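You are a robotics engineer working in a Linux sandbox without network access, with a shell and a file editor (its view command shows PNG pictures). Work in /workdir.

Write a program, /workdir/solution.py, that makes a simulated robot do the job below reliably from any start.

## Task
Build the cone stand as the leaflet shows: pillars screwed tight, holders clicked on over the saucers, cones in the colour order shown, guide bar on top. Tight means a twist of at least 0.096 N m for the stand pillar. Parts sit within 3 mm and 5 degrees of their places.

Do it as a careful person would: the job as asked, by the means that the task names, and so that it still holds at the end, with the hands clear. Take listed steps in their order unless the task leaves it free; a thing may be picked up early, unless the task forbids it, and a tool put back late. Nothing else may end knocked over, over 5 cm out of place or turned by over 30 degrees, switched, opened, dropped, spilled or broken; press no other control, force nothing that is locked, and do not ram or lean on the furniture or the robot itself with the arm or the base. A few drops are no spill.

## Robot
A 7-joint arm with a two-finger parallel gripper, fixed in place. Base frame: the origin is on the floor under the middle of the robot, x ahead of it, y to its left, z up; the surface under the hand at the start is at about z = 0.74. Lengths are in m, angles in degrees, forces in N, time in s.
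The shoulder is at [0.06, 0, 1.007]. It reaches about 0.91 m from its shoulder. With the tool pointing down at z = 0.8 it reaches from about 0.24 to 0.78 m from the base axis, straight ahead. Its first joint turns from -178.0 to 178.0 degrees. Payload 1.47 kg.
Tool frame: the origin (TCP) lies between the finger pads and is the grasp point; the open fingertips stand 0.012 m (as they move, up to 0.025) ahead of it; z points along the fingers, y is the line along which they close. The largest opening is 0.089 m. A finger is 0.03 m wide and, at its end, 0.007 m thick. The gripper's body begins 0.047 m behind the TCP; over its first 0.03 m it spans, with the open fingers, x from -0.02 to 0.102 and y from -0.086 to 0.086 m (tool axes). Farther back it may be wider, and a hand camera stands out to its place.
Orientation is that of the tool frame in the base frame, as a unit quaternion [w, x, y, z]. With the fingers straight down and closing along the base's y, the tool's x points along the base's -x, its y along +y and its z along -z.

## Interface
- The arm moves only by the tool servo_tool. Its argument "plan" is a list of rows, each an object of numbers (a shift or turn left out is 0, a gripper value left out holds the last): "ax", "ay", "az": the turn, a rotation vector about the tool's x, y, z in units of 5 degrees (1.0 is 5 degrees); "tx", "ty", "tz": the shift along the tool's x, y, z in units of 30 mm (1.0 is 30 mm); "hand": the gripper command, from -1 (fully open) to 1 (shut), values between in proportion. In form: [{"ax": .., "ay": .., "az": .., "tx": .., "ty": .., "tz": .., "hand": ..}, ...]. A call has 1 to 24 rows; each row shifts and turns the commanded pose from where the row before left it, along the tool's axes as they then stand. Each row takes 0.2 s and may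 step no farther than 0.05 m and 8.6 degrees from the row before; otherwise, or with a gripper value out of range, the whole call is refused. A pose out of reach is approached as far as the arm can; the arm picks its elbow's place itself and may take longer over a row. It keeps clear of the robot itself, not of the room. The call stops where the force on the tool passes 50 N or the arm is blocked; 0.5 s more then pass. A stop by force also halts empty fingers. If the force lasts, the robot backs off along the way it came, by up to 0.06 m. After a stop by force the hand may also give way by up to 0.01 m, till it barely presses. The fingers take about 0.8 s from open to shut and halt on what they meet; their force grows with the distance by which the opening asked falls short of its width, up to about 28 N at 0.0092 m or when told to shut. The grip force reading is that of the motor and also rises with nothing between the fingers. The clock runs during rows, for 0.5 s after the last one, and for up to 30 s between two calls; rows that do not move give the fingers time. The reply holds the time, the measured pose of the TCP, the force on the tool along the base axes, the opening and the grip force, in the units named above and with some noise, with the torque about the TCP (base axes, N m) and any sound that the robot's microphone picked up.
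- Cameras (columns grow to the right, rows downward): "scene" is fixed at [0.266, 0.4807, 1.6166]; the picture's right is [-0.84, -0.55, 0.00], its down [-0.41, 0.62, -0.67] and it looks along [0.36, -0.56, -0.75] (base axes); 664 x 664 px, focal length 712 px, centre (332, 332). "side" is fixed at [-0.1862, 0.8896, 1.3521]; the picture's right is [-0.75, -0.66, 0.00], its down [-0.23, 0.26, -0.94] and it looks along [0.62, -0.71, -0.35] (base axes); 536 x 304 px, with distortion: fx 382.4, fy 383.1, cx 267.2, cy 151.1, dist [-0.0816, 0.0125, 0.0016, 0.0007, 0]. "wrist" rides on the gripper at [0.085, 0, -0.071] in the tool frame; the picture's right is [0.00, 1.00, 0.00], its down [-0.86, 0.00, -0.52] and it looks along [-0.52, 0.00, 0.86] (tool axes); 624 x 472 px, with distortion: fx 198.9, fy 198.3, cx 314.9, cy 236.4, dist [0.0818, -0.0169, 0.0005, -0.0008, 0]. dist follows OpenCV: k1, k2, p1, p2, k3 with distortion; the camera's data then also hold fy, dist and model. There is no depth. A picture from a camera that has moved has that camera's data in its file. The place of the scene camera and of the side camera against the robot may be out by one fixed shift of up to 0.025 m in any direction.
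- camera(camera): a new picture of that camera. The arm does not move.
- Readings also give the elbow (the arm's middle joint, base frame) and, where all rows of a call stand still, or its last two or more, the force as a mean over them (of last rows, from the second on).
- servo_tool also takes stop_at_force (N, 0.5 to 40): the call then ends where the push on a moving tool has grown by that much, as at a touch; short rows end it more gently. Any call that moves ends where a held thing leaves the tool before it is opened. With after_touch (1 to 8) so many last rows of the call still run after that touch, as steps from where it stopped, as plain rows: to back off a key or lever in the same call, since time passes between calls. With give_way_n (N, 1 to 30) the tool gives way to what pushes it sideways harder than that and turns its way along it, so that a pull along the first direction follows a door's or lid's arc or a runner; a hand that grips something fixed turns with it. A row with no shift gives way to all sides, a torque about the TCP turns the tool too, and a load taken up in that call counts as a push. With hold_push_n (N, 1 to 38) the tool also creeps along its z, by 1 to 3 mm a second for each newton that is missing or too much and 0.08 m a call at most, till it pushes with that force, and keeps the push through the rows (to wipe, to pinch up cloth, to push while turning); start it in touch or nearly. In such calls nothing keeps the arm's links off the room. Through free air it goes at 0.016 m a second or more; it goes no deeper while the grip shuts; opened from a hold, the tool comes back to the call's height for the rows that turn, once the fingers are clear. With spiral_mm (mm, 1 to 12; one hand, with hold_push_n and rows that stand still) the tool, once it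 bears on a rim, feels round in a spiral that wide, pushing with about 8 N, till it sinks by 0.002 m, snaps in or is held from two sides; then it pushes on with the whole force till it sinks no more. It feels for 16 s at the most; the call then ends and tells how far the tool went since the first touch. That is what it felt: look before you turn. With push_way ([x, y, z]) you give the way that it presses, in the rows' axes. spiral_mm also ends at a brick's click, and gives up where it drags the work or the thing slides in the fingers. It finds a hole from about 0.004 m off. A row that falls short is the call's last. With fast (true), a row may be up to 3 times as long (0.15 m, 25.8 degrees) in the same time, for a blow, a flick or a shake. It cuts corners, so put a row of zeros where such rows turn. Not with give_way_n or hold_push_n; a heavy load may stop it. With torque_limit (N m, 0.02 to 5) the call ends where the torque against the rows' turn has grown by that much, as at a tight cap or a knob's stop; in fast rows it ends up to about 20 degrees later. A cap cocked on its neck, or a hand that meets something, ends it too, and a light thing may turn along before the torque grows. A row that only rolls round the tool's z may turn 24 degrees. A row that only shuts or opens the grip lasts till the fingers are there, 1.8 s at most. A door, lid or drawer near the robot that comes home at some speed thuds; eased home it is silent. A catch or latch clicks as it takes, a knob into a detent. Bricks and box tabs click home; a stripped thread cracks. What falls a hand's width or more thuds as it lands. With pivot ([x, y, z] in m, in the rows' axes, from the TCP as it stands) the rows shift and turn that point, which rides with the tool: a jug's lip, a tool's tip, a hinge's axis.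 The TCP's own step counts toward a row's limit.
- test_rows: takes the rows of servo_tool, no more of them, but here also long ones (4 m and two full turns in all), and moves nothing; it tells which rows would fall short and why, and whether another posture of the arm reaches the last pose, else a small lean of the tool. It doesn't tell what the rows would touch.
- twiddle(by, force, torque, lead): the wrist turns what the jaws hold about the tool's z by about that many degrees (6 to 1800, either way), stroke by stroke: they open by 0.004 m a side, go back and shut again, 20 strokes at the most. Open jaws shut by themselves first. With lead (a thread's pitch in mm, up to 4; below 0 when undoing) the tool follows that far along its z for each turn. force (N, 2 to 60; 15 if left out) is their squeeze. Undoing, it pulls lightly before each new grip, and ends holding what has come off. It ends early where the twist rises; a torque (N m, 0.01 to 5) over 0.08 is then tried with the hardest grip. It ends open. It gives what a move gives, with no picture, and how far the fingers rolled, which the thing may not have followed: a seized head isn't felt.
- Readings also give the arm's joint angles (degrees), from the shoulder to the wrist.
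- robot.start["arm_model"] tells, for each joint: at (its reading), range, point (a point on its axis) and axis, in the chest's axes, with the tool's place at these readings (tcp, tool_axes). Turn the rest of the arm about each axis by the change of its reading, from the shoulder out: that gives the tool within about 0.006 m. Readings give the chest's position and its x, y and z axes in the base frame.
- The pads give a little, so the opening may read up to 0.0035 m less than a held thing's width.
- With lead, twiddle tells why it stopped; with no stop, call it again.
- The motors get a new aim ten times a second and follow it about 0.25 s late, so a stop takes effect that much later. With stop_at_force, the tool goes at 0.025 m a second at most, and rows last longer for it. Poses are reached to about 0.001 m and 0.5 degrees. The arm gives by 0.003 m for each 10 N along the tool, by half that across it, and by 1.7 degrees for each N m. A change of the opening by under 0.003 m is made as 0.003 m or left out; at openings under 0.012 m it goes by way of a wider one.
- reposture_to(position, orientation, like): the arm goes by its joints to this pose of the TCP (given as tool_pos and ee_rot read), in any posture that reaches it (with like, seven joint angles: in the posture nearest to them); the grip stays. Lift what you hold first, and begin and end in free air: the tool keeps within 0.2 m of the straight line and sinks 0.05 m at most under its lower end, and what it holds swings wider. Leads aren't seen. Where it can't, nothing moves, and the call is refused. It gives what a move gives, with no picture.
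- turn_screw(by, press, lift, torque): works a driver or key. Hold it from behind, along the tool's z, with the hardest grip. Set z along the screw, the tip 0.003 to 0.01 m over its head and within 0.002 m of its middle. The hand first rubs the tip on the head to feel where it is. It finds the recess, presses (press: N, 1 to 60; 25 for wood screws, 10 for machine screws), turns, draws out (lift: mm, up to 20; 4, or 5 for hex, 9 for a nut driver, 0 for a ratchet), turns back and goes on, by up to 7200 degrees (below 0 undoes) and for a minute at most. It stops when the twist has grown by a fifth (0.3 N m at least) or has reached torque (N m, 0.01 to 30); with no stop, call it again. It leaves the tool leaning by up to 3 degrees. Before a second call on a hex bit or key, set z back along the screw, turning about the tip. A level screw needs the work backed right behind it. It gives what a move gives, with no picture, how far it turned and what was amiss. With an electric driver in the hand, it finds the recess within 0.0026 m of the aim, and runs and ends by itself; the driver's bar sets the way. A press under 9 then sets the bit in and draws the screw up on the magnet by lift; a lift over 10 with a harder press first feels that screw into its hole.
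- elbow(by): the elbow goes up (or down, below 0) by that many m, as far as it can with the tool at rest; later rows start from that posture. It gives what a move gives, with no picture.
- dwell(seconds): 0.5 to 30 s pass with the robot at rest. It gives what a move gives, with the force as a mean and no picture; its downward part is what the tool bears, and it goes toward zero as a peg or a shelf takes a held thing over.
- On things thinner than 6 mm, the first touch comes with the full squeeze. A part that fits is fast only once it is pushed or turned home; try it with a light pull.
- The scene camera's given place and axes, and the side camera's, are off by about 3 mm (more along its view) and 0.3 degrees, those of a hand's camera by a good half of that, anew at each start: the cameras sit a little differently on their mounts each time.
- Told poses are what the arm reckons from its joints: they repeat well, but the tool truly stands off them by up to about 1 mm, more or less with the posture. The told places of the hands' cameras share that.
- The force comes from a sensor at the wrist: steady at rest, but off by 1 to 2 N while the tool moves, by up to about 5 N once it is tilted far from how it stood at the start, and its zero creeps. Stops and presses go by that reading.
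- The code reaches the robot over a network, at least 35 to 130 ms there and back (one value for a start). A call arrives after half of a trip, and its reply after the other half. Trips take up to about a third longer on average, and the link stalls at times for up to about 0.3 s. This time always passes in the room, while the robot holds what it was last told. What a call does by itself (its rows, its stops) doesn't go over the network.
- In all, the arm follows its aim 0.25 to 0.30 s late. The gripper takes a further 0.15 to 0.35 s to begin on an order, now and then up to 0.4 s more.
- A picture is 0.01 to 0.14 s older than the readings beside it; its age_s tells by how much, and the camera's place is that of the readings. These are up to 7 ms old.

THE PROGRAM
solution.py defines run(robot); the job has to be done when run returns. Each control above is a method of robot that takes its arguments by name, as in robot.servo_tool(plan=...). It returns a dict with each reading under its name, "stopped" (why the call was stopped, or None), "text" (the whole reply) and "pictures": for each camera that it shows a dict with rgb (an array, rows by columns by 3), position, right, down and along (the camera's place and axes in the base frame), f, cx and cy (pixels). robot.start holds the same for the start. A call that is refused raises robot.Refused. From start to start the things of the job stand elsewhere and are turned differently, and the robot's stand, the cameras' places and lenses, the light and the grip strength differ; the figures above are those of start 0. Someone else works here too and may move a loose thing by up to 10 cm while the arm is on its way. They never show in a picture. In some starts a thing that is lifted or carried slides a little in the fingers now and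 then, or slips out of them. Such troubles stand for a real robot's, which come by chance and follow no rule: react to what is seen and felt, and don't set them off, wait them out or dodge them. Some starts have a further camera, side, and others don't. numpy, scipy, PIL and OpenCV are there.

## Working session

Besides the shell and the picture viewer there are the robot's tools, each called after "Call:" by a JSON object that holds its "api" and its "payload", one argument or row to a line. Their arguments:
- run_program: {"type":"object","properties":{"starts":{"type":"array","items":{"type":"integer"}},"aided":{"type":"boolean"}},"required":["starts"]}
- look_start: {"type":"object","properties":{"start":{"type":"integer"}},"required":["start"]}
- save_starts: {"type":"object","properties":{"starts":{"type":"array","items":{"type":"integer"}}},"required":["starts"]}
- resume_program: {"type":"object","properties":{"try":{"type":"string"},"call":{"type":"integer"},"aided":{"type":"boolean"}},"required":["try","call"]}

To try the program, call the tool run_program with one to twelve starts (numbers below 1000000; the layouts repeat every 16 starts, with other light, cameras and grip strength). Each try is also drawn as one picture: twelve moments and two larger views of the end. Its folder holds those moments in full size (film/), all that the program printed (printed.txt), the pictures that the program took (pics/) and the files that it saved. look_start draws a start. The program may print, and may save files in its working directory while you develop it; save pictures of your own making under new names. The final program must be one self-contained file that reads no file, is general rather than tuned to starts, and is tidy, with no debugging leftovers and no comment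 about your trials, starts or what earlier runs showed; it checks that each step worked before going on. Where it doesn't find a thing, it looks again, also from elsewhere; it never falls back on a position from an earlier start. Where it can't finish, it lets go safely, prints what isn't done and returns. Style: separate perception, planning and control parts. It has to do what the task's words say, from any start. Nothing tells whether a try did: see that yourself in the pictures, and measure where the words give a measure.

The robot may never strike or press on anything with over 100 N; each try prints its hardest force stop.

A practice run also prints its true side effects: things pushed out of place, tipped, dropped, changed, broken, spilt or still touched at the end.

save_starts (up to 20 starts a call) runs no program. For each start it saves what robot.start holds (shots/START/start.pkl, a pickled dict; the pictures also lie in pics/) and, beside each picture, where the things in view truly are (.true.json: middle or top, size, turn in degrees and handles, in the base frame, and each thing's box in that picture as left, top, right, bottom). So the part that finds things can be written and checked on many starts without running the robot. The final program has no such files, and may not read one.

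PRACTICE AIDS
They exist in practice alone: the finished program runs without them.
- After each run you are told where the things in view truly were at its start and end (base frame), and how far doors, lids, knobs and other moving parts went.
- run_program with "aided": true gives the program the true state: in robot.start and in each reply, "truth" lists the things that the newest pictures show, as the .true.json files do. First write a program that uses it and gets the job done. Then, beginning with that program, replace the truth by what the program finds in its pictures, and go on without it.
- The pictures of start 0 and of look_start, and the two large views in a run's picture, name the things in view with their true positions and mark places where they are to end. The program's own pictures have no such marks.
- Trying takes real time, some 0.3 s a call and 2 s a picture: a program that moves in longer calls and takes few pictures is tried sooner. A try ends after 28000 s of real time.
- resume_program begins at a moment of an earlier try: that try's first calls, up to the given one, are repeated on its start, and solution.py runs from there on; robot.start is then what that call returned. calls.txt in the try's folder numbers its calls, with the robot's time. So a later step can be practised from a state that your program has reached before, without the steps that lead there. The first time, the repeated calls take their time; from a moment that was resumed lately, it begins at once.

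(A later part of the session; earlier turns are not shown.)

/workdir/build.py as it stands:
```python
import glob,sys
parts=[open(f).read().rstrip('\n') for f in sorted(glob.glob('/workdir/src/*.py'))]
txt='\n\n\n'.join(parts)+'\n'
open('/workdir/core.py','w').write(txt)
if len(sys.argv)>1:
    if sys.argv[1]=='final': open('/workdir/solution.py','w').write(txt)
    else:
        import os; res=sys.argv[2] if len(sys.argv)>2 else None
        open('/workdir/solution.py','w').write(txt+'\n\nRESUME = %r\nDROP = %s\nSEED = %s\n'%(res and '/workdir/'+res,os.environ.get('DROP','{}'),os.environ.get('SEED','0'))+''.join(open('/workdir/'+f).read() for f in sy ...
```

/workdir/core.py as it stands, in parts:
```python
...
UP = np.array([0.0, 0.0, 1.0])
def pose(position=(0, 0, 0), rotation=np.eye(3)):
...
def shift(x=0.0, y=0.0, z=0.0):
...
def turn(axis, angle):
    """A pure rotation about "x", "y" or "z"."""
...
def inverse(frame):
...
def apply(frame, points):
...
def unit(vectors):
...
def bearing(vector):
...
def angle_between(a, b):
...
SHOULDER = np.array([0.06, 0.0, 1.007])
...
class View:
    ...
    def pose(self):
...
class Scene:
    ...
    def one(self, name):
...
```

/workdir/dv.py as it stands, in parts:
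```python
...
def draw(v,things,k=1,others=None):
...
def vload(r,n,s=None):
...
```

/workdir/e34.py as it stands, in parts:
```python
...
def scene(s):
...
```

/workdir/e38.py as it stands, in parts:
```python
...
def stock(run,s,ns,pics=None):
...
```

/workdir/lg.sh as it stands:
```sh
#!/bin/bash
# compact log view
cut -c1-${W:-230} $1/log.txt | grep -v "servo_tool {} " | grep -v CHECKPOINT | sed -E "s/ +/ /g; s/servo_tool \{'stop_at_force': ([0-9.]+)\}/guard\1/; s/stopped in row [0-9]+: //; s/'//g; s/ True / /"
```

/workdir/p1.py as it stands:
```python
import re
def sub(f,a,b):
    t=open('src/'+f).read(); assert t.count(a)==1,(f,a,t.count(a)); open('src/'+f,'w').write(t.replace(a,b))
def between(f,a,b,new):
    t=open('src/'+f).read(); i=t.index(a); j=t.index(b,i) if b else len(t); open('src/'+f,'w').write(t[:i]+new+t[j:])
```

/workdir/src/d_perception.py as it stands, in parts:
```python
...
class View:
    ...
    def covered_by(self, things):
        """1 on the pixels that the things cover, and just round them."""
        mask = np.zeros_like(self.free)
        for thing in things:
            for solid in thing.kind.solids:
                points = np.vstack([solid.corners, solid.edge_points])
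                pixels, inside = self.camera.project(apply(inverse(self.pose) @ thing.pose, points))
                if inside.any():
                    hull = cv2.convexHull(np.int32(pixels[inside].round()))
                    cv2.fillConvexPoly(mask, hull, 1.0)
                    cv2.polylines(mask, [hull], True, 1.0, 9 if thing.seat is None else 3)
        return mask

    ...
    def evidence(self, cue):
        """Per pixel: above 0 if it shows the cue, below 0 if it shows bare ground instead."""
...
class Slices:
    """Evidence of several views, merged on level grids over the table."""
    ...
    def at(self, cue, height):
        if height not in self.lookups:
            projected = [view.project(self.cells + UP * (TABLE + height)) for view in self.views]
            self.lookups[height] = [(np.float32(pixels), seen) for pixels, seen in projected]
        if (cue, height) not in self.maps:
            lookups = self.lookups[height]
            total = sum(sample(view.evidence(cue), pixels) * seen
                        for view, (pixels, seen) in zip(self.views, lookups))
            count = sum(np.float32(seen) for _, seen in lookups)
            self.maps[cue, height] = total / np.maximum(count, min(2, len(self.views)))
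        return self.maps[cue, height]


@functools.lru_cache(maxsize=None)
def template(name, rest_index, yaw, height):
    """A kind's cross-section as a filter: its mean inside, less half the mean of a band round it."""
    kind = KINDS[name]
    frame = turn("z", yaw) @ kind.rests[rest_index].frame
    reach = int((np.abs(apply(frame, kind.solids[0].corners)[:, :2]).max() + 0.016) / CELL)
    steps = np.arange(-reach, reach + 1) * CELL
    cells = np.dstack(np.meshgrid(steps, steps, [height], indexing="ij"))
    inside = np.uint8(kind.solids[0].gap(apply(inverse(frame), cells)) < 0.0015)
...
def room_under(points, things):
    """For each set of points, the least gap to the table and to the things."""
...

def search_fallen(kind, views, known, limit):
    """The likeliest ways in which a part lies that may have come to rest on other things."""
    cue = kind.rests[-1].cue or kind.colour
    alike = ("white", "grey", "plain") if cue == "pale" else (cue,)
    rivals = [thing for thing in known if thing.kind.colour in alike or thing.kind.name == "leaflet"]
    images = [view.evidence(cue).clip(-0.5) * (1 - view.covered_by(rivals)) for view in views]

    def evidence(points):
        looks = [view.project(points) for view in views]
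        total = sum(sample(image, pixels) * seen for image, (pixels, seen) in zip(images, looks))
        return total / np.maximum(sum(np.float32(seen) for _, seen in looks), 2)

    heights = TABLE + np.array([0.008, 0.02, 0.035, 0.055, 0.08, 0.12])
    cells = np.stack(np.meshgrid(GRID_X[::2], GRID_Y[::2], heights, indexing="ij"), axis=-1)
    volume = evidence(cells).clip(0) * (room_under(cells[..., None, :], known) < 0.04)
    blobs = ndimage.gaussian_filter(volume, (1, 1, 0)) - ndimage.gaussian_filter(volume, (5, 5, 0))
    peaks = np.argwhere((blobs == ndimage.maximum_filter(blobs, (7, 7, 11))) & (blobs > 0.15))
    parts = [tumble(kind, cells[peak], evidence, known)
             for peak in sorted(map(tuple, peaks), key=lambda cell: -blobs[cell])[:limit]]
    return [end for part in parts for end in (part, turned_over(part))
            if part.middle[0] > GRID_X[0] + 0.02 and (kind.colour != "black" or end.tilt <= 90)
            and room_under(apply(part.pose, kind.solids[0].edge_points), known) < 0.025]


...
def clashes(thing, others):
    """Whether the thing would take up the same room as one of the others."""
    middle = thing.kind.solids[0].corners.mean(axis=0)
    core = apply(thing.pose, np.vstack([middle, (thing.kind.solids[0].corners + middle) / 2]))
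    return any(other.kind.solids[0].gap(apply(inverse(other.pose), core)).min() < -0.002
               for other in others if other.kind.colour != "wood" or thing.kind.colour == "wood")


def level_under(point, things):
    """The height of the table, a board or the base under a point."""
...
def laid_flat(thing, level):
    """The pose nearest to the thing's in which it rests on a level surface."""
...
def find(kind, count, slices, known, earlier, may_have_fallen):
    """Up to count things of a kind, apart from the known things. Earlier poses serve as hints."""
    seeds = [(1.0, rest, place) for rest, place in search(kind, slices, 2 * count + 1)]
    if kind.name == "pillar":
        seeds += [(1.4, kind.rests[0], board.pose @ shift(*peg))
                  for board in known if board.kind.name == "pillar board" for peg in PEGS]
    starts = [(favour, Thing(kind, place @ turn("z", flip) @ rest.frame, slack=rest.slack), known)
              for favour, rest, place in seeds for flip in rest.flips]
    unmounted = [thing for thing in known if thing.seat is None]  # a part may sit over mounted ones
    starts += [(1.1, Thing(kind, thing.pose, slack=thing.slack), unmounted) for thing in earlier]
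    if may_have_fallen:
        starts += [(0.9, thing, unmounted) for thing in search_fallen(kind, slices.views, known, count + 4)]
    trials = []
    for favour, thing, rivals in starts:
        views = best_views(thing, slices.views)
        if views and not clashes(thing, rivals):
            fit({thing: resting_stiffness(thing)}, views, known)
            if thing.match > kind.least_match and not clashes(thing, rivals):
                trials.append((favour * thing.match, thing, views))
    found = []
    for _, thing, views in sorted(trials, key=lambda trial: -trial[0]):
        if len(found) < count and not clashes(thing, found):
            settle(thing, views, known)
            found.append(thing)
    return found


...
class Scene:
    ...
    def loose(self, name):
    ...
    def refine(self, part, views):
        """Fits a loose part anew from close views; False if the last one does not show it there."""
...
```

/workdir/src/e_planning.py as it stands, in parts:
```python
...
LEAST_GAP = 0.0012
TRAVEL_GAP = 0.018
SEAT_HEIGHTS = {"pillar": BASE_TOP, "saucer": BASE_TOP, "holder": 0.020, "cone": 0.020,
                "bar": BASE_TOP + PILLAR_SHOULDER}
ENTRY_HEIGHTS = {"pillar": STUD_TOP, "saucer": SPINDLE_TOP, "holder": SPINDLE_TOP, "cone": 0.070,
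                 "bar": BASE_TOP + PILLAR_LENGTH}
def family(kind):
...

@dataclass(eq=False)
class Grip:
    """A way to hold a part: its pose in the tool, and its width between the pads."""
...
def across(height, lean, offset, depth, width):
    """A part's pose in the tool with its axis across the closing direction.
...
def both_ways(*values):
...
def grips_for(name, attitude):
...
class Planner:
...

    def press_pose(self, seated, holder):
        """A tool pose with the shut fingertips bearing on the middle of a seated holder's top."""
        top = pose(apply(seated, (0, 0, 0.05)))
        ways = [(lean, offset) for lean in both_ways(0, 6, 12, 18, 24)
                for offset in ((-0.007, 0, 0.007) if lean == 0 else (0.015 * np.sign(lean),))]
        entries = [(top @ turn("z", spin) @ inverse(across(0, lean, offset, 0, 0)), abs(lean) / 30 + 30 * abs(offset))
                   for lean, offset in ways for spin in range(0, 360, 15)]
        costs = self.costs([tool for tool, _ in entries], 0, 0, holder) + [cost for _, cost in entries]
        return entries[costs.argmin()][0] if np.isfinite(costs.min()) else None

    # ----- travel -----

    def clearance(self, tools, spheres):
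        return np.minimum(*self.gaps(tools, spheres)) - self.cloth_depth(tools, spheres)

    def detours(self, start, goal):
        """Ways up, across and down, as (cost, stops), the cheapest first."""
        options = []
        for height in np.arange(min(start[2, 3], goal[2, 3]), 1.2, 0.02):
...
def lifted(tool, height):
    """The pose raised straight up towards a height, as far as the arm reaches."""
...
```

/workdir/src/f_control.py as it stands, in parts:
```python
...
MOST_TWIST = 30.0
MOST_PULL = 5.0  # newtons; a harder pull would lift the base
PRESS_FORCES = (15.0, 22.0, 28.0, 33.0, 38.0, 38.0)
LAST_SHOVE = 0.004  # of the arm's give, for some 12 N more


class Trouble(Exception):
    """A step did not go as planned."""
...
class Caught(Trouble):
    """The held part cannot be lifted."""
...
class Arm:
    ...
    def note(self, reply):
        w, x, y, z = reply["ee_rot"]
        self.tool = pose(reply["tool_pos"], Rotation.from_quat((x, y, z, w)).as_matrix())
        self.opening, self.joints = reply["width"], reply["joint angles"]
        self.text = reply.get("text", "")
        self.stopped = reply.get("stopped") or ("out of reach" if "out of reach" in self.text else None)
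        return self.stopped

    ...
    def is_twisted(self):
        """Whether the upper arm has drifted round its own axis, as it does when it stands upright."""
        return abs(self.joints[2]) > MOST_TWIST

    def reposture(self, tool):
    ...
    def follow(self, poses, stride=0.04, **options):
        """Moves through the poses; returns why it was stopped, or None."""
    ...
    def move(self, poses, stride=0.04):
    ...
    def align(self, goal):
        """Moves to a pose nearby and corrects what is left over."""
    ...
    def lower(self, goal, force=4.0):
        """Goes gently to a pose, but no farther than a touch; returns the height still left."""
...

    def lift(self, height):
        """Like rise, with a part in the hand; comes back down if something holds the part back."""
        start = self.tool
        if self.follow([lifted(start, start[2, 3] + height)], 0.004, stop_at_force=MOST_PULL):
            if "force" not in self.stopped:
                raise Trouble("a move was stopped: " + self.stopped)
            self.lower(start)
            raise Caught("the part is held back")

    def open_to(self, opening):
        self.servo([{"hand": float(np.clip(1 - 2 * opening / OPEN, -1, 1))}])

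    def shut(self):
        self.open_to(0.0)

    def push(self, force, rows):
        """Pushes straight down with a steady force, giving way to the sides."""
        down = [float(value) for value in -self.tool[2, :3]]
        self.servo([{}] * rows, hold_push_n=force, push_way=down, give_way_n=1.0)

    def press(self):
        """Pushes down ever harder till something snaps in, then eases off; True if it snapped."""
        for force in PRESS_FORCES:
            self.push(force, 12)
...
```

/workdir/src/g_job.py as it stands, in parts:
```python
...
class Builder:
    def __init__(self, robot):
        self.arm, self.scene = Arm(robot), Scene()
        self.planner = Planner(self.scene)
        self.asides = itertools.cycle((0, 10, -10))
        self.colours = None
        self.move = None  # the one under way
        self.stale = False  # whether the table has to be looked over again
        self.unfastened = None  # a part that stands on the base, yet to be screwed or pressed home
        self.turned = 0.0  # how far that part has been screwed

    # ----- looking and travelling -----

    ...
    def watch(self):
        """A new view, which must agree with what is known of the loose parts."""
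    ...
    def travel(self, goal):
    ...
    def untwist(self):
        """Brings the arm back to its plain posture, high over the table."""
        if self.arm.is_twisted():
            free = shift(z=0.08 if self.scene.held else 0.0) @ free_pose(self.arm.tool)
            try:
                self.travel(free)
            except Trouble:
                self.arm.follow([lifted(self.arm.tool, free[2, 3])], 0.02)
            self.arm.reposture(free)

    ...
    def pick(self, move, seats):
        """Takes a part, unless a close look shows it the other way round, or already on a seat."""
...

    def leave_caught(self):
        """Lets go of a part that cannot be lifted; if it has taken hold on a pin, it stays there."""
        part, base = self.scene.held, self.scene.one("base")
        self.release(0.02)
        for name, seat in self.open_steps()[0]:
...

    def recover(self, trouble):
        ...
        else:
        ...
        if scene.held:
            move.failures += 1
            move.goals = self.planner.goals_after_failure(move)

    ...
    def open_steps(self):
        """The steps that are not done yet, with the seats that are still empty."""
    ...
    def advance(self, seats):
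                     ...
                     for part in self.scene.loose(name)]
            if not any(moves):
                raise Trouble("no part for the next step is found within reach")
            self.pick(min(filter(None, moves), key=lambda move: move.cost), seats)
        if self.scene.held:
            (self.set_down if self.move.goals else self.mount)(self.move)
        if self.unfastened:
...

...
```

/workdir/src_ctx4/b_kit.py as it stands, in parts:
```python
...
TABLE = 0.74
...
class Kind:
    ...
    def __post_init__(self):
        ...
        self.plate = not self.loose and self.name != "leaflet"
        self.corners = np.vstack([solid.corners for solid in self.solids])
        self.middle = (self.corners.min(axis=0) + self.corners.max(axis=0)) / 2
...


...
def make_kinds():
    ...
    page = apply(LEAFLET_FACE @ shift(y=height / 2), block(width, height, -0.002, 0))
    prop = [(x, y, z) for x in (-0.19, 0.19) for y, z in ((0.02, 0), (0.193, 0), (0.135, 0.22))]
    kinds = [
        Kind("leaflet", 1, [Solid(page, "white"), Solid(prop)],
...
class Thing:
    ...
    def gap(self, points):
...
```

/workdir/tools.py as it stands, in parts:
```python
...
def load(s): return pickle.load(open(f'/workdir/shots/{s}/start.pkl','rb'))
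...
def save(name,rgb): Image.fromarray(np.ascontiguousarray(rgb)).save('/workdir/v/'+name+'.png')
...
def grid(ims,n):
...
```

```bash
cd /workdir && python - <<'E'
import glob,re,numpy as np,ast
for d,lo,hi in (('runs/026_start8',0,9999),):
    prev=None
    for l in open(d+'/joints.txt'):
        m=re.match(r'(\d+) (\w+) (\[.*?\]) (\[.*\])',l)
        if not m: continue
        j=np.array(ast.literal_eval(m[4]))
        if prev is not None and (abs(j[2]-prev[2])>12 or abs(j[6])>165): print(m[1],m[2],m[3],prev.round().astype(int),'->',j.round().astype(int))
        prev=j
E
python - <<'E'
import pickle
d=pickle.load(open('/workdir/shots/0/start.pkl','rb'))
import pprint; pprint.pprint(d['arm_model'],width=200)
E
```

```text
10 servo_tool [0.7208, -0.0013, 0.9998] [ 18  25  21  86 -11  53   6] -> [-6 23  7 87 -3 52  2]
12 servo_tool [0.6003, -0.3783, 1.0003] [-6 23  7 87 -3 52  2] -> [-29  23  -8  87   4  52  -2]
21 servo_tool [0.6367, -0.3066, 1.0025] [   2    5  -11  106   11   71 -103] -> [-14  44 -30  52  21  89  10]
32 servo_tool [0.5596, 0.1088, 0.9424] [-14  48 -30  58  22  80  21] -> [ 23   9 -11 110   2  61  -6]
45 twiddle [0.5565, 0.1087, 0.902] [ 22  12 -11 113   3  56  -7] -> [ 73  27 -68 112  29  61 176]
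46 twiddle [0.5566, 0.1096, 0.9013] [ 73  27 -68 112  29  61 176] -> [ 50  15 -40 114  12  55 100]
50 reposture_to [0.47, 0.0904, 1.0601] [ 56 -15 -39 114 -10  78   8] -> [ 12 -12   0 114   0  77   0]
85 twiddle [0.566, -0.1478, 0.902] [ -6  15 -11 109   3  57  -2] -> [  8  16 -27 110   9  56 154]
86 twiddle [0.5667, -0.1477, 0.9007] [  8  16 -27 110   9  56 154] -> [-10  15  -7 110   2  55 -12]
90 servo_tool [0.5288, 0.222, 0.8855] [-10  11  -7 103   1  66 -12] -> [ 15  10  12 120  -6  43  20]
99 servo_tool [0.5588, 0.0531, 0.8697] [ 16  18  10 124 -10  32  23] -> [  8  10  -4 124   8  42 -49]
118 servo_tool [0.5611, -0.0196, 0.8674] [ 19  55   1  59  -1  66 -14] -> [ 14  13 -17 118   5  49  37]
127 servo_tool [0.691, 0.1557, 0.886] [ 16  15 -19 119   7  47  35] -> [ 16  48  -1  60  -3  79 -28]
158 servo_tool [0.3729, -0.2711, 0.8118] [-10  23 -19 122 -56  17 -88] -> [-119   14   63  145   58   35 -161]
170 reposture_to [0.4042, -0.2405, 1.0595] [-128  -49   63  111   42   95  -36] -> [-34 -11  -1 114   0  78   0]
203 servo_tool [0.4608, -0.1276, 0.8844] [ 10  11  -5 114   2  57  49] -> [  4  -5 -22 138   1  44 -89]
213 servo_tool [0.3379, -0.2532, 0.8037] [   1   16  -26  128   20   34 -141] -> [ 20   3 -58 146 -12  36 -28]
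220 servo_tool [0.4041, -0.2405, 1.06] [ 19  -5 -58 145 -20  42 -22] -> [ 16 -17 -44 114 -12  79  10]
221 reposture_to [0.4041, -0.2412, 1.0597] [ 16 -17 -44 114 -12  79  10] -> [-34 -12  -1 114   0  78   0]
236 servo_tool [0.7114, 0.1154, 1.0018] [ 22  26  29  86 -15  53   9] -> [-1 24 14 86 -8 53  4]
238 servo_tool [0.6575, -0.2783, 1.0008] [-1 24 14 86 -8 53  4] -> [-26  23   2  88  -1  52   1]
270 servo_tool [0.4072, -0.013, 0.8954] [-54  16  -2 121   0  43   0] -> [-23 -18  20 146   7  53 -25]
318 servo_tool [0.4153, -0.1276, 0.8823] [-36  -9  17 155   1  24 -20] -> [-32  -9  33 147 -51  54 -53]
340 servo_tool [0.4587, -0.1342, 1.0606] [-25   6  32 146 -66  63 147] -> [-19 -11   0 114   0  78   0]
354 servo_tool [0.5446, -0.0894, 0.8961] [-19  -8  -2 154  -1  27   1] -> [-19  11  11 116  -7  57 129]
374 servo_tool [0.6172, 0.2996, 0.941] [-22  12  12 113  -2  56  96] -> [  0  33  38  85 -22  63  13]
393 reposture_to [0.4727, -0.0763, 1.0601] [-54 -15  38 113   9  79  -7] -> [-11 -12   0 114   0  78   0]
404 servo_tool [0.5296, 0.0491, 0.927] [ 20  58  12  50 -11  60   4] -> [  6  -3  -3 130  13  44 -53]
420 servo_tool [0.3905, 0.2569, 0.8901] [  5   3  -2 126  14  43 -54] -> [ 25   5  27 127 -33  66 -37]
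429 servo_tool [0.3413, 0.3082, 0.8344] [ 45  44  25  89 -54  85 -37] -> [ -46   33   74  141   34   38 -123]
441 servo_tool [0.3419, 0.307, 0.8594] [ -40   38   66  141   32   34 -124] -> [ -52   29   80  141   35   42 -120]
442 servo_tool [0.4042, 0.2411, 1.0598] [ -52   29   80  141   35   42 -120] -> [-108   14  147  114   -8   78    7]
443 reposture_to [0.4035, 0.2413, 1.06] [-108   14  147  114   -8   78    7] -> [ 34 -12   1 114   0  78   0]
453 servo_tool [0.5621, -0.0194, 0.9276] [ 39   0  10 136   0  44   0] -> [ 11   9 -14 114   2  58  24]
{'at': [-54.79, -18.55, -0.36, 125.09, -0.06, 73.42, 124.87],
 'axis': [[0.0, 0.0, 1.0], [0.817, 0.5766, 0.0], [-0.1834, 0.2599, 0.9481], [0.8205, 0.5717, 0.002], [0.5485, -0.7862, -0.2848], [0.8203, 0.572, 0.0009], [0.0011, 0.0001, -1.0]],
 'point': [[0.06, 0.0, 0.0], [0.06, 0.0, 0.0], [0.0063, 0.0762, 0.2778], [0.0347, 0.0353, 0.2945], [0.235, -0.2522, 0.2712], [0.235, -0.2522, 0.2712], [0.2786, -0.3145, 0.1743]],
 'range': [[-175.0, 175.0], [-116.0, 118.0], [-175.0, 175.0], [-3.0, 181.0], [-175.0, 175.0], [-95.0, 178.0], [-175.0, 175.0]],
 'slides': [False, False, False, False, False, False, False],
 'tcp': [0.2788, -0.3145, 0.0245],
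 'tool_axes': [[-1.0, -0.0003, -0.0011], [-0.0003, 1.0, 0.0001], [0.0011, 0.0001, -1.0]]}
```

```bash
cd /workdir && cat > e40.py <<'E'
import glob,re,numpy as np,ast,sys
for d in sys.argv[1:]:
    print('==',d); prev=None; on=False
    for l in open(d+'/joints.txt'):
        m=re.match(r'(\d+) (\w+) (\[.*?\]) (\[.*\])',l)
        if not m: continue
        j=np.array(ast.literal_eval(m[4])); bad=j[5]<14 or abs(j[4])>100
        s='%s %s %s %s'%(m[1],m[2][:5],np.round(ast.literal_eval(m[3]),2),j.round().astype(int))
        if bad and not on: print(' ',prev); print('>',s); last=j
        elif bad and np.abs(j-last).max()>15: print('>',s); last=j
        elif on and not bad: print(' ',s)
        on=bad; prev=s
E
python e40.py runs/028_start14 runs/028_start0 runs/027_start12 runs/027_start13 runs/026_start9
```

```text
== runs/028_start14
  213 servo [0.52 0.11 0.94] [ 11  -4  18 138 -69  50 119]
> 214 servo [0.41 0.22 0.92] [ 51 -24 -26 162 -33   8  22]
> 215 servo [0.34 0.3  0.9 ] [103 -54 -85 162 -33  10 -44]
  223 servo [0.34 0.29 0.93] [ 99 -57 -79 162 -32  15 -43]
  414 servo [ 0.62 -0.28  0.89] [  -7   24  -30  116   98   42 -120]
> 416 servo [ 0.62 -0.28  0.82] [ -10   32  -28  114  108   46 -130]
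> 423 servo [ 0.55 -0.25  0.82] [  -9   22  -28  130  110   45 -139]
  426 servo [ 0.39 -0.23  1.02] [-42 -34   6 148   6  41  -5]
  438 servo [ 0.6  -0.38  1.  ] [-43  23  10  87  -6  53   3]
> 439 servo [ 0.58 -0.25  0.89] [ -98   37   75  127   74    3 -122]
> 441 servo [ 0.58 -0.25  0.82] [ -98   66   79  125   69  -18 -138]
> 450 servo [ 0.41 -0.31  0.81] [-106   76   83   97  134  -59 -132]
> 451 servo [ 0.33 -0.33  0.81] [-103   77   71   78  150  -78 -100]
> 464 servo [ 0.4  -0.24  1.06] [ -81   42   87   81  137  -95 -144]
  465 repos [ 0.4  -0.24  1.06] [-36 -12   1 114   0  77   0]
  524 servo [ 0.34 -0.32  0.83] [-34  -2 -15 149  -2  20   1]
> 526 servo [ 0.34 -0.32  0.79] [-35   5 -13 151   6  11  -4]
  528 servo [ 0.34 -0.32  0.83] [-34  -2 -15 150  -1  19   1]
== runs/028_start0
  202 servo [ 0.52 -0.24  0.91] [-17   3  -7 130 -34  31  18]
> 203 servo [ 0.48 -0.33  0.89] [ -20    7  -13  133 -106   27  131]
> 205 servo [ 0.49 -0.33  0.82] [ -21   18  -11  131 -120   30  149]
  213 servo [ 0.33 -0.33  0.81] [-100   28   37  119   18   62   42]
  333 servo [ 0.56 -0.2   0.89] [-36   8  14 131 -29  19 -96]
> 334 servo [ 0.53 -0.23  0.88] [ -37    5    8  137  -60   10 -108]
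> 336 servo [ 0.53 -0.23  0.81] [-33  17   2 131 -94   7 -76]
> 338 servo [ 0.53 -0.23  0.77] [ -37   23    6  127 -110   10  -61]
> 340 servo [ 0.53 -0.23  0.81] [-35  17   4 131 -94   8 -76]
  342 servo [ 0.46 -0.12  0.81] [-118   68   72  138  -12   37 -102]
== runs/027_start12
  378 servo [ 0.69 -0.17  0.89] [  -6   25  -10  109  -32   18 -127]
> 380 servo [ 0.69 -0.17  0.82] [  -1   34  -16  109  -38   10 -118]
> 387 servo [ 0.44 -0.18  0.82] [  62  -12 -100  157  -35   -2 -115]
> 388 servo [ 0.44 -0.18  0.87] [  33  -23  -70  155  -43   13 -109]
  390 servo [ 0.44 -0.18  1.03] [ 12 -19 -34 124 -10  67 -20]
== runs/027_start13
  412 servo [ 0.6  -0.29  0.91] [ -37   16    9  118  -34   18 -109]
> 413 servo [ 0.59 -0.3   0.89] [ -38   16    8  121  -46   14 -123]
> 415 servo [ 0.59 -0.3   0.82] [ -29   26   -5  118  -65    6 -104]
  421 servo [ 0.38 -0.33  0.81] [-133   50   70  134    1   30 -126]
  561 servo [0.84 0.26 0.81] [ 25  68 -11  49   0  35  21]
> 563 servo [0.37 0.32 0.81] [131  26 -76 150  -5   7  65]
> 571 servo [0.35 0.32 0.83] [148  23 -90 152 -12  13  71]
  572 servo [0.4  0.24 1.06] [ 153   22 -128  114   17   80  -15]
== runs/026_start9
  182 servo [ 0.48 -0.05  0.83] [ -8  -2   1 150   1  19  -1]
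> 184 servo [ 0.48 -0.05  0.79] [ -8   5   1 150  -1  12   1]
  186 servo [ 0.48 -0.05  0.83] [ -8  -2   1 150   0  20   0]
  413 servo [0.38 0.29 0.81] [ 36   4  15 148 -96  32 137]
> 414 servo [0.38 0.29 0.77] [  36   12   15  146 -104   36  146]
  416 servo [0.38 0.29 0.81] [ 36   4  15 148 -96  33 136]
```

```bash
cd /workdir && cat e38.py e39.py; W=170 ./lg.sh runs/028_start4 | grep -A12 DROPPED | head -24
```

```text
from e34 import *
import e3
def stock(run,s,ns,pics=None):
    vs=[];T={}
    for n in ns:
        v,sc,d=vload(run,n,s)
        if sc.held: v.leave_out(sc.held)
        vs.append(v)
        for t in d['truth']: T[(t['name'],)+tuple(np.round(np.array(t['centre'])/.004))]=t
    B=builder(sc); base=sc.one('base'); seats=B.open_steps()[0]; T=list(T.values())
    hints=[Thing(KINDS[name], base.pose @ seat @ shift(z=LEAD_INS.get(name, 0.0))) for name, seat in seats]
    t0=time.time(); sc.take_stock(vs,hints); print(run,s,ns,'%.0fs'%(time.time()-t0),'missing',sc.missing())
    for name in dict(seats):
        for t in sc.loose(name):
            if t is sc.held: continue
            e,b=e3.err(t,T); t0=time.time(); m=B.planner.plan(t,dict(seats[::-1])[name])
            print('   ',name,t.middle.round(3),'m%.2f'%t.match,e.round(1),'tilt %.0f/%s'%(t.tilt,b and b['tilt']),'plan',m and ('%.1f'%m.cost,m.resting_goals and m.resting_goals.__name__,'lean %.0f'%angle_between(m.pick[:3,2],-UP)),'%.0fs'%(time.time()-t0))
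            if pics is not None: pics+= [crop(v,t,sc.things,220,1.8 if t.kind.radius<.08 else 1.1) for v in best_views(t,vs)[:2]]
    return B,vs,T
if __name__=='__main__':
    ims=[]
    for a in sys.argv[1:]:
        r,s,n0,n1=map(int,a.split(',')); stock(r,s,range(n0,n1+1),ims)
    save('a',grid(ims,6))
from e38 import *
r,s,n0,n1=map(int,sys.argv[1].split(',')); name=sys.argv[2]
B,vs,T=stock(r,s,range(n0,n1+1)); sc=B.scene
print('base',e3.err(sc.one('base'),T)[0].round(1),sc.one('base').match)
print([(t['centre'],t['tilt']) for t in T if e3.NM.get(name,'overlocker') in t['name']])
known=[t for t in sc.things if t.kind.name!=name or t.seat is not None]; ims=[]
for t in search_fallen(KINDS[name],vs,known,6):
    a='%s tilt %.0f clash %s'%(t.middle.round(3),t.tilt,clashes(t,known)); bv=best_views(t,vs)
    if bv: fit({t:resting_stiffness(t)},bv,known); ims+=[crop(v,t,known,200,1.8 if t.kind.radius<.08 else 1.1) for v in bv[:2]]
    print(a,'->',t.middle.round(3),'tilt %.0f m%.2f'%(t.tilt,t.match),clashes(t,known))
save('a',grid(ims,6))
 60 215.4 DROPPED pillar [0.6862, -0.1186, 0.9528]
 61 219.6 TROUBLE a move was stopped: test drop
 76 245.1 STOCK v19-24 missing [pillar] base 0.61
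 76 245.1 MISSED stand pillar [0.76, -0.084, 0.748] 90
 94 290.2 STOCK v19-33 missing [] base 0.61
 94 290.2 pillar m0.38 err [109.6 7. -97.1] tilt 90/0 [0.776 0.144 0.749]
 94 290.2 MISSED stand pillar [0.76, -0.084, 0.748] 90
 94 290.2 TROUBLE no part for the next step is found within reach
 108 329.5 STOCK v34-39 missing [pillar] base 0.61
 108 329.5 MISSED stand pillar [0.76, -0.084, 0.748] 90
 126 373.1 STOCK v34-48 missing [] base 0.61
 126 373.1 pillar m0.37 err [109.3 7. -96.8] tilt 90/0 [0.775 0.144 0.749]
 126 373.1 MISSED stand pillar [0.76, -0.084, 0.748] 90
```

```bash
cd /workdir && cat > e41.py <<'E'
from dv import *
ims=[]
for n in (20,22,23,24):
    v,sc,d=vload(28,n,4)
    t=[x for x in d['truth'] if 'stand pillar' in x['name'] and x['tilt']>45]
    print(n,[(x['centre'],x['yaw'],x['size']) for x in t], sc.one('leaflet').pose[:3,3].round(3))
    ims.append(draw(v,[sc.one('leaflet')],1))
save('a',grid(ims,2))
E
python e41.py
```

```text
20 [([0.76, -0.084, 0.748], -179.0, [0.017, 0.02, 0.18])] [0.767 0.009 0.74 ]
22 [([0.76, -0.084, 0.748], -179.0, [0.017, 0.02, 0.18])] [0.767 0.009 0.74 ]
23 [([0.76, -0.084, 0.748], -179.0, [0.017, 0.02, 0.18])] [0.767 0.009 0.74 ]
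24 [([0.76, -0.084, 0.748], -179.0, [0.017, 0.02, 0.18])] [0.767 0.009 0.74 ]
```

View /workdir/v/a.png

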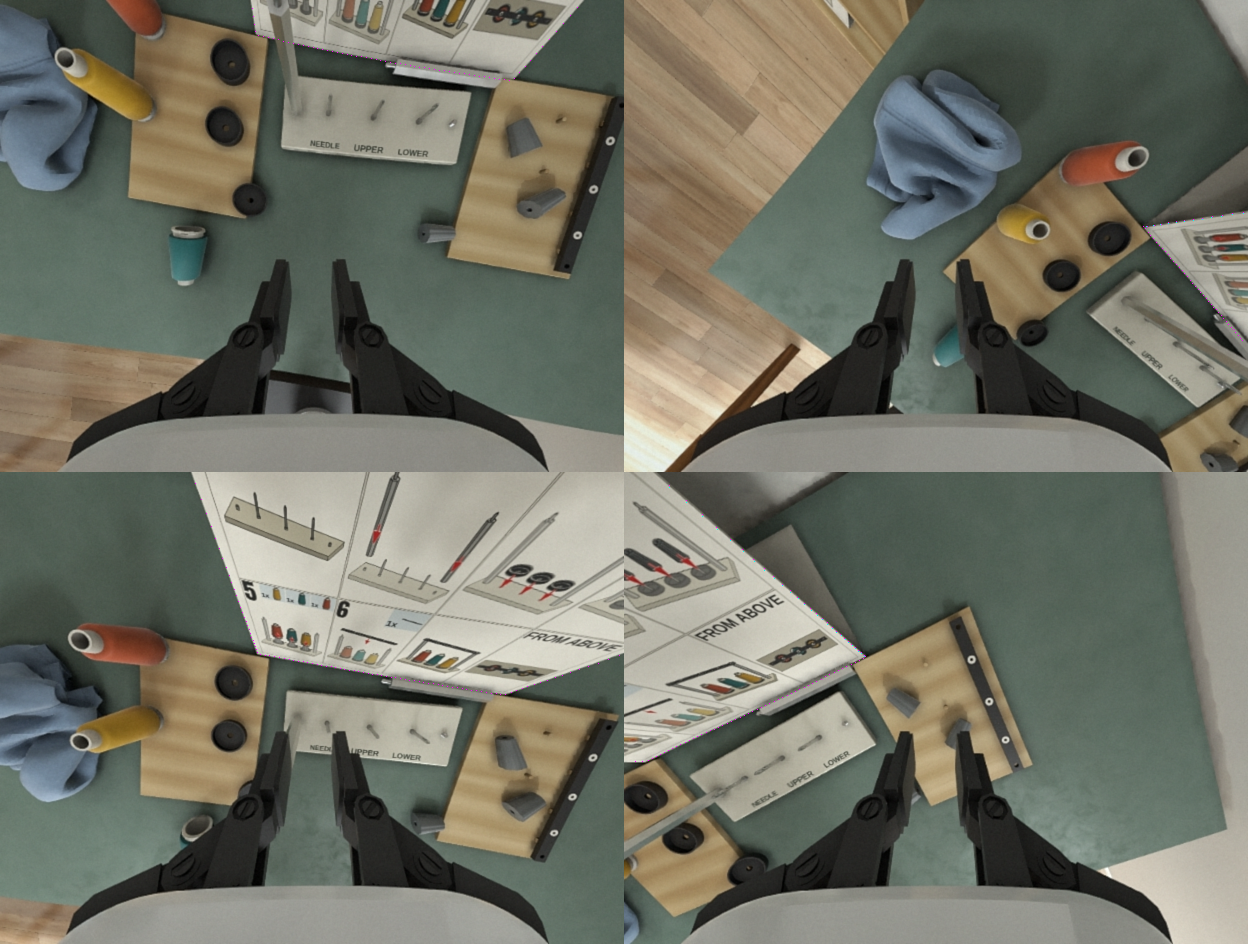

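```bash
cd /workdir && for d in runs/0{19,20,21,22,23,24,25,26,27,28}_start*; do [ -f $d/log.txt ] || continue; awk -v d=${d#runs/} '/PICK/{k=$4; if($5=="cone")k="cone"; dr=0; n[k]++} /DROPPED/{dr=1} /TROUBLE/&&!dr&&(/slipped/||/left the/||/no longer/||/leaves/){print d, k, $1; dr=1} END{for(x in n) print "N",x,n[x]}' $d/log.txt; done > /tmp/sl.txt; grep -v '^N' /tmp/sl.txt | awk '{printf "%s:%s  ",$1,$2}'; echo; grep '^N' /tmp/sl.txt | awk '{s[$2]+=$3} END{for(k in s) print k,s[k]}'; cat runs/0{19,20,21,22,23,24,25,26,27,28}_start*/log.txt | grep TROUBLE | sed -E 's/.*TROUBLE //; s/in row [0-9]+//' | cut -c1-90 | sort | uniq -c | sort -rn | head -30
```

```text
024_start10:saucer  024_start5:pillar  024_start8:holder  024_start8:holder  024_start8:holder  024_start9:saucer  026_start10:saucer  026_start10:saucer  026_start10:cone  026_start5:bar  
pillar 87
saucer 114
cone 90
holder 211
bar 23
     48 no part for the next step is found within reach
     46 a move was stopped: test drop
     36 there is no clear way for the hand
     29 the holder is not where it was
     24 the pillar did not go on
     10 there is no room to put the holder down as it is held
     10 a move was stopped: stopped : the held thing left the tool; the commanded pose is now the 
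      9 the holder does not go home
      6 a move was stopped: out of reach
      4 there is no room to put the saucer down as it is held
      3 the base is not where it was
      2 the yellow cone is not where it was
      2 the saucer has slipped
      2 the pillar met something on its way down
      2 the holder has slipped
      2 the fingers did not get the saucer
      1 there is no room to put the bar down as it is held
      1 the yellow cone has left its place
      1 the teal cone has slipped
      1 the saucer is not where it was
      1 the saucer did not go on
      1 the pillar has slipped
      1 the holder slipped out of the fingers
      1 the holder has left its place
      1 the hand met something on its way to the saucer
      1 the hand met something on its way to the holdercat: 'runs/023_start*/log.txt': No such file or directory
```

```bash
cd /workdir && cp -r src src_ctx5 && cat > p2.py <<'E'
from p1 import *
# control
sub('f_control.py','''        """Whether the upper arm has drifted round its own axis, as it does when it stands upright."""
        return abs(self.joints[2]) > MOST_TWIST
''','''        """Whether the upper arm has drifted round its own axis, or the wrist has flipped over."""
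        return abs(self.joints[2]) > MOST_TWIST or abs(self.joints[4]) > 100 or self.joints[5] < 0
''')
between('f_control.py','    def lift(self, height):','    def open_to(','''    def lift(self, height):
        """Like rise, with a part in the hand; comes back down if something holds the part back."""
        start = self.tool
        stop = self.follow([lifted(start, start[2, 3] + height)], 0.004, stop_at_force=MOST_PULL)
        if stop and "force" in stop:
            self.lower(start)
            raise Caught("the part is held back")
        if stop not in (None, OUT_OF_REACH):
            raise Trouble("a move was stopped: " + stop)

    def climb(self, height):
        """Goes straight up to a height, even where a joint at its limit turns the tool on the way."""
        for _ in range(8):
            goal = shift(z=max(height - self.tool[2, 3], 0)) @ self.tool
            if self.follow([goal], 0.025) != OUT_OF_REACH:
                break

    def drag(self, way):
        """Bears lightly on what the fingertips touch and draws it along."""
        pressed = shift(z=-DRAG_DEPTH) @ self.tool
        self.follow([pressed, pose(way) @ pressed], 0.004, stop_at_force=15.0)

''')
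sub('f_control.py','''("out of reach" if "out of reach" in self.text else None)''','''(OUT_OF_REACH if OUT_OF_REACH in self.text else None)''')
sub('f_control.py','''LAST_SHOVE = 0.004  # of the arm's give, for some 12 N more
''','''LAST_SHOVE = 0.004  # of the arm's give, for some 12 N more
DRAG_DEPTH = 0.0015  # likewise, for some 5 N
OUT_OF_REACH = "out of reach"
''')
sub('g_job.py','''                self.arm.follow([lifted(self.arm.tool, free[2, 3])], 0.02)
''','''                self.arm.climb(free[2, 3])
''')
sub('g_job.py','''            move.failures += 1
''','''            self.planner.setbacks.append(move.pick)
            move.failures += 1
''')
sub('g_job.py','''        self.turned = 0.0  # how far that part has been screwed
''','''        self.turned = 0.0  # how far that part has been screwed
        self.dead_ends = 0  # how often no move was found
''')
sub('g_job.py','''            if not any(moves):
                raise''','''            if not any(moves):
                self.dead_ends += 1
                if self.dead_ends > 1:
                    self.drag_free([part for name in first for part in self.scene.loose(name)])
                raise''')
sub('g_job.py','''    def leave_caught(self):''','''    def drag_free(self, parts):
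        """Draws a part that cannot be gripped a little way, with the shut fingertips on its top."""
        arm, drags = self.arm, list(filter(None, map(self.planner.plan_drag, parts)))
        if not drags:
            return
        _, part, tool, way = min(drags, key=lambda drag: drag.cost)
        self.planner.setbacks.append(tool)
        self.untwist()
        arm.shut()
        self.travel(lifted(tool, tool[2, 3] + 0.06))
        before = part.middle
        if self.scene.refine(part, [self.watch()]):
            tool = pose(part.middle - before) @ tool
            arm.align(shift(z=0.02) @ tool)
            if 0.001 < arm.lower(shift(z=-0.006) @ tool) < 0.012:
                arm.drag(way)

    def leave_caught(self):''')
# planning
between('e_planning.py','    def press_pose(self, seated, holder):','    # ----- travel -----','''    def touch(self, point, part, way=np.zeros(3)):
        """The best (cost, tool pose) for the shut fingertips on a point of a part, and on along a way."""
        slants = [(lean, offset) for lean in both_ways(0, 6, 12, 18, 24, 36)
                  for offset in ((-0.007, 0, 0.007) if lean == 0 else (0.015 * np.sign(lean),))]
        tips = np.array([inverse(across(0, lean, offset, 0, 0)) for lean, offset in slants])
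        spins = np.array([pose(point) @ turn("z", spin) for spin in range(0, 360, 15)])
        tools = (spins[:, None] @ tips).reshape(-1, 4, 4)
        costs = np.tile([abs(lean) / 30 + 30 * abs(offset) for lean, offset in slants], len(spins))
        costs += np.max([self.costs(pose(share * way) @ tools, 0, 0, part)
                         for share in ((0, 0.5, 1) if way.any() else (0,))], axis=0)
        return costs.min(), tools[costs.argmin()]

    def press_pose(self, seated, holder):
        """A tool pose with the shut fingertips bearing on the middle of a seated holder's top."""
        cost, tool = self.touch(apply(seated, (0, 0, 0.05)), holder)
        return tool if np.isfinite(cost) else None

    def free_way(self, part, heading):
        """The shift by which a part can slide towards a heading before it meets something."""
        others = [thing for thing in self.scene.things if thing is not part]
        way, now = np.zeros(3), separations(part, others).clip(None, 0.001)
        for length in np.arange(0.005, DRAG_LENGTH + 0.001, 0.005):
            further = apply(turn("z", heading), (length, 0, 0))
            moved = Thing(part.kind, pose(further) @ part.pose)
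            if now.min() < -0.004 or (separations(moved, others) < now - 0.0015).any():
                break
            way = further
        return way

    def plan_drag(self, part):
        """The drag that leaves a part best placed for the fingers, or None."""
        start, drags = part.pose, []
        longest = start[:3, np.argmax(np.ptp(part.kind.corners, axis=0))]
        for heading in bearing(longest) + np.arange(0, 360, 30):
            way = self.free_way(part, heading)
            if np.linalg.norm(way) > 0.012:
                cost, tool = min((self.touch(point, part, way) for point in top_points(part)),
                                 key=lambda touch: touch[0])
                moved = Thing(part.kind, pose(way) @ start)
                part.pose = laid_flat(moved, level_under(moved.middle, self.scene.things))
                picks = self.picks(part, grips_for(family(part.kind), part.attitude))
                part.pose = start
                cost += min([pick[0] for pick in picks.values()] + [8.0]) + 2 * abs(unit(way) @ longest)
                drags.append(Drag(cost + 5 * np.linalg.norm(moved.middle - EASY_SPOT), part, tool, way))
        return min((drag for drag in drags if np.isfinite(drag.cost)), key=lambda drag: drag.cost,
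                   default=None)

''')
sub('e_planning.py','''@dataclass
class Move:''','''def edge_points(thing):
    return apply(thing.pose, np.vstack([solid.edge_points for solid in thing.kind.solids]))


def separations(part, others):
    """Roughly how far a part is from each of the others; below zero where they overlap."""
    return np.array([min(other.gap(edge_points(part)).min(), part.gap(edge_points(other)).min())
                     for other in others])


def top_points(part):
    """The highest points of a part near its middle and, if it is long, to either side of that."""
    sizes, points = np.ptp(part.kind.corners, axis=0), edge_points(part)
    tops = []
    for share in both_ways(0, 0.15, 0.3) if sizes.max() > 0.15 else [0]:
        spot = part.middle + share * sizes.max() * part.pose[:3, np.argmax(sizes)]
        near = points[np.linalg.norm((points - spot)[:, :2], axis=1) < 0.034]
        highest = near[near[:, 2] > near[:, 2].max() - 0.002]
        tops.append(np.r_[highest[:, :2].mean(axis=0), highest[:, 2].max()])
    return tops


Drag = collections.namedtuple("Drag", "cost part tool way")


@dataclass
class Move:''')
sub('e_planning.py','''TRAVEL_GAP = 0.018
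''','''TRAVEL_GAP = 0.018
DRAG_LENGTH = 0.04
EASY_SPOT = np.array([0.5, 0.0, TABLE])  # the middle of what the hand reaches well
''')
# perception
sub('b_kit.py','''    prop = [(x, y, z) for x in (-0.19, 0.19) for y, z in ((0.02, 0), (0.193, 0), (0.135, 0.22))]
''','''    prop = [(x, y, z) for x in (-0.205, 0.205) for y, z in ((0.002, 0), (0.193, 0), (0.135, 0.235))]
''')
sub('b_kit.py','''        self.corners = np.vstack''','''        self.bulk = self.solids[1 if self.name == "leaflet" else 0]
        self.corners = np.vstack''')
sub('d_perception.py','''    return any(other.kind.solids[0].gap(apply(inverse(other.pose), core)).min() < -0.002''','''    return any(other.kind.bulk.gap(apply(inverse(other.pose), core)).min() < -0.002''')
sub('d_perception.py','''9 if thing.seat is None else 3)''','''9 if thing.kind.loose and thing.seat is None else 3)''')
E
python p2.py && cat > e42.py <<'E'
from e38 import *
ims=[]
for a in sys.argv[1:]:
    r,s,n0,n1=map(int,a.split(',')); B,vs,T=stock(r,s,range(n0,n1+1),ims)
    for name in dict(B.open_steps()[0]):
        for t in B.scene.loose(name):
            t0=time.time(); d=B.planner.plan_drag(t); print('   drag',name,d and (round(d.cost,1),d.tool[:3,3].round(3),'lean %.0f'%angle_between(d.tool[:3,2],-UP),d.way.round(3)),'%.0fs'%(time.time()-t0))
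save('a',grid(ims,6))
E
for s in 0 14; do W=120 ./lg.sh runs/028_start$s | grep -E "STOCK|DROPPED" | tail -5; done; python e42.py 28,4,19,24 28,4,34,39 28,4,19,33
```

```text
 477 1126.4 STOCK v116-121 missing [] base 0.54
 532 1227.5 DROPPED bar [0.4625, -0.3289, 0.8184]
 547 1255.8 STOCK v136-141 missing [] base 0.26
 560 1284.3 STOCK v142-147 missing [] base 0.26
 573 1312.8 STOCK v148-153 missing [] base 0.26
 674 1404.8 STOCK v156-161 missing [] base 0.57
 686 1429.5 DROPPED bar [0.4796, 0.0075, 0.9934]
 701 1460.3 STOCK v165-170 missing [] base 0.57
 714 1490.0 STOCK v171-176 missing [] base 0.57
 727 1519.8 STOCK v177-182 missing [] base 0.57
28 4 range(19, 25) 13s missing ['pillar']
28 4 range(34, 40) 10s missing []
    pillar [ 0.76  -0.085  0.75 ] m0.38 [-0.3 -0.8  1.6] tilt 90/90 plan None 0s
   drag pillar (np.float64(10.9), array([ 0.759, -0.145,  0.783]), 'lean 0', array([-0.015, -0.   ,  0.   ])) 3s
28 4 range(19, 34) 13s missing []
    pillar [0.763 0.244 0.837] m0.16 [ 97.5 106.9  -9.1] tilt 0/0 plan ('1.0', None, 'lean 13') 0s
   drag pillar (np.float64(2.8), array([0.77 , 0.246, 0.955]), 'lean 18', array([-0.015, -0.037,  0.   ])) 2s
```

```bash
cd /workdir && python e39.py 28,4,19,24 pillar; cat runs/02[4-8]_start*/log.txt | grep -E "^ *[0-9]+ +[0-9.]+ +pillar m" | awk '{print $4, ($0~/err \[ *-?[0-9]{2}/)?"ghost":"ok", $0~/tilt (8|9)[0-9]\//?"lying":"up"}' | sort | uniq -c | awk '{printf "%s:%s,%s,%s  ",$1,$2,$3,$4}'
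```

```text
28 4 range(19, 25) 12s missing ['pillar']
base [-0.7 -0.4 -0. ] 0.0
[([0.666, 0.137, 0.846], 0), ([0.76, -0.084, 0.748], 90)]
[ 1.004 -0.187  0.756] tilt 95 clash False -> [ 1.003 -0.186  0.756] tilt 95 m0.09 False
[ 0.997 -0.201  0.758] tilt 85 clash False -> [ 0.998 -0.2    0.758] tilt 84 m0.09 False
[ 1.    -0.048  0.788] tilt 126 clash False -> [ 1.    -0.048  0.788] tilt 126 m0.00 False
[ 0.996 -0.059  0.797] tilt 54 clash False -> [ 0.996 -0.059  0.797] tilt 54 m0.00 False
[ 0.401 -0.659  0.766] tilt 104 clash False -> [ 0.398 -0.658  0.766] tilt 99 m0.09 False
[ 0.415 -0.654  0.77 ] tilt 76 clash False -> [ 0.415 -0.652  0.77 ] tilt 79 m0.10 False
1:m0.19,ghost,lying  1:m0.25,ok,up  1:m0.27,ghost,lying  1:m0.28,ok,lying  1:m0.29,ok,lying  1:m0.29,ok,up  1:m0.33,ok,lying  1:m0.33,ok,up  1:m0.34,ok,up  1:m0.37,ghost,lying  1:m0.38,ghost,lying  3:m0.38,ok,up  1:m0.39,ok,up  1:m0.40,ok,up  1:m0.41,ok,up  1:m0.42,ok,up  3:m0.43,ok,lying  2:m0.44,ok,lying  1:m0.44,ok,up  2:m0.46,ok,lying  1:m0.46,ok,up  1:m0.48,ok,lying  1:m0.52,ok,lying  1:m0.55,ghost,lying  1:m0.56,ok,lying  1:m0.58,ok,lying  
```

View /workdir/v/a.png

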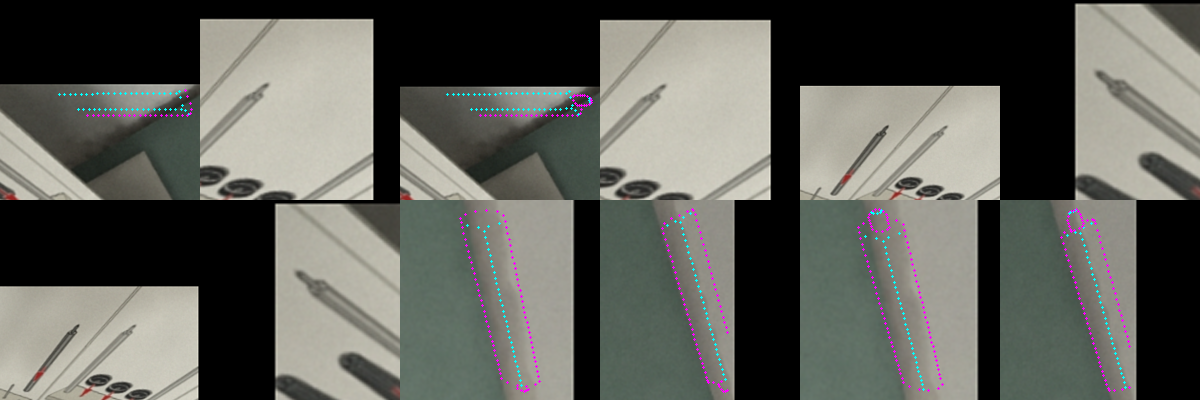

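```bash
cd /workdir && cat > p2.py <<'E'
from p1 import *
sub('d_perception.py','''        return self.maps[cue, height]
''','''        return self.maps[cue, height]

    @property
    def table_top(self):
        """Whether each cell lies on the table, and not so far off that the hand cannot get there."""
        bare = ndimage.binary_opening(self.at("table", 0.0) > 0.3, iterations=3)
        top = np.zeros(bare.shape, np.uint8)
        if bare.any():
            cv2.fillConvexPoly(top, cv2.convexHull(np.argwhere(bare)[:, ::-1].astype(np.int32)), 1)
        return (top > 0) & (np.linalg.norm((self.cells - SHOULDER)[..., :2], axis=-1) < 0.85)
''')
sub('d_perception.py','''def search_fallen(kind, views, known, limit):''','''def search_fallen(kind, slices, known, limit):''')
sub('d_perception.py','''    cue = kind.rests[-1].cue or kind.colour
''','''    views, cue = slices.views, kind.rests[-1].cue or kind.colour
''')
sub('d_perception.py','''    volume = evidence(cells).clip(0) * (room_under(cells[..., None, :], known) < 0.04)
''','''    volume = evidence(cells).clip(0) * (room_under(cells[..., None, :], known) < 0.04)
    volume *= slices.table_top[::2, ::2, None]
''')
sub('d_perception.py','''search_fallen(kind, slices.views, known, count + 4)''','''search_fallen(kind, slices, known, count + 4)''')
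E
python p2.py; sed -i 's/search_fallen(KINDS\[name\],vs,/search_fallen(KINDS[name],Slices(vs),/' e39.py; cat >> e39.py <<'E'
sl=Slices(vs); save('b',np.uint8(np.dstack([sl.table_top*120,sl.at('table',0.0).clip(0)*255,sl.at('pale',.014).clip(0)*255]))[::-1,::-1].repeat(2,0).repeat(2,1))
E
python e39.py 28,4,19,24 pillar
```

```text
28 4 range(19, 25) 12s missing ['pillar']
base [-0.7 -0.4 -0. ] 0.0
[([0.666, 0.137, 0.846], 0), ([0.76, -0.084, 0.748], 90)]
[ 0.504 -0.661  0.764] tilt 78 clash False -> [ 0.503 -0.66   0.764] tilt 81 m0.09 False
[ 0.518 -0.664  0.761] tilt 102 clash False -> [ 0.517 -0.664  0.761] tilt 99 m0.10 False
[ 0.399 -0.651  0.772] tilt 73 clash False -> [ 0.397 -0.65   0.772] tilt 78 m0.07 False
[ 0.385 -0.655  0.768] tilt 107 clash False -> [ 0.384 -0.654  0.768] tilt 102 m0.10 False
[ 0.424 -0.674  0.754] tilt 93 clash False -> [ 0.424 -0.672  0.754] tilt 90 m0.11 False
[ 0.439 -0.673  0.755] tilt 87 clash False -> [ 0.439 -0.671  0.755] tilt 90 m0.10 False
```

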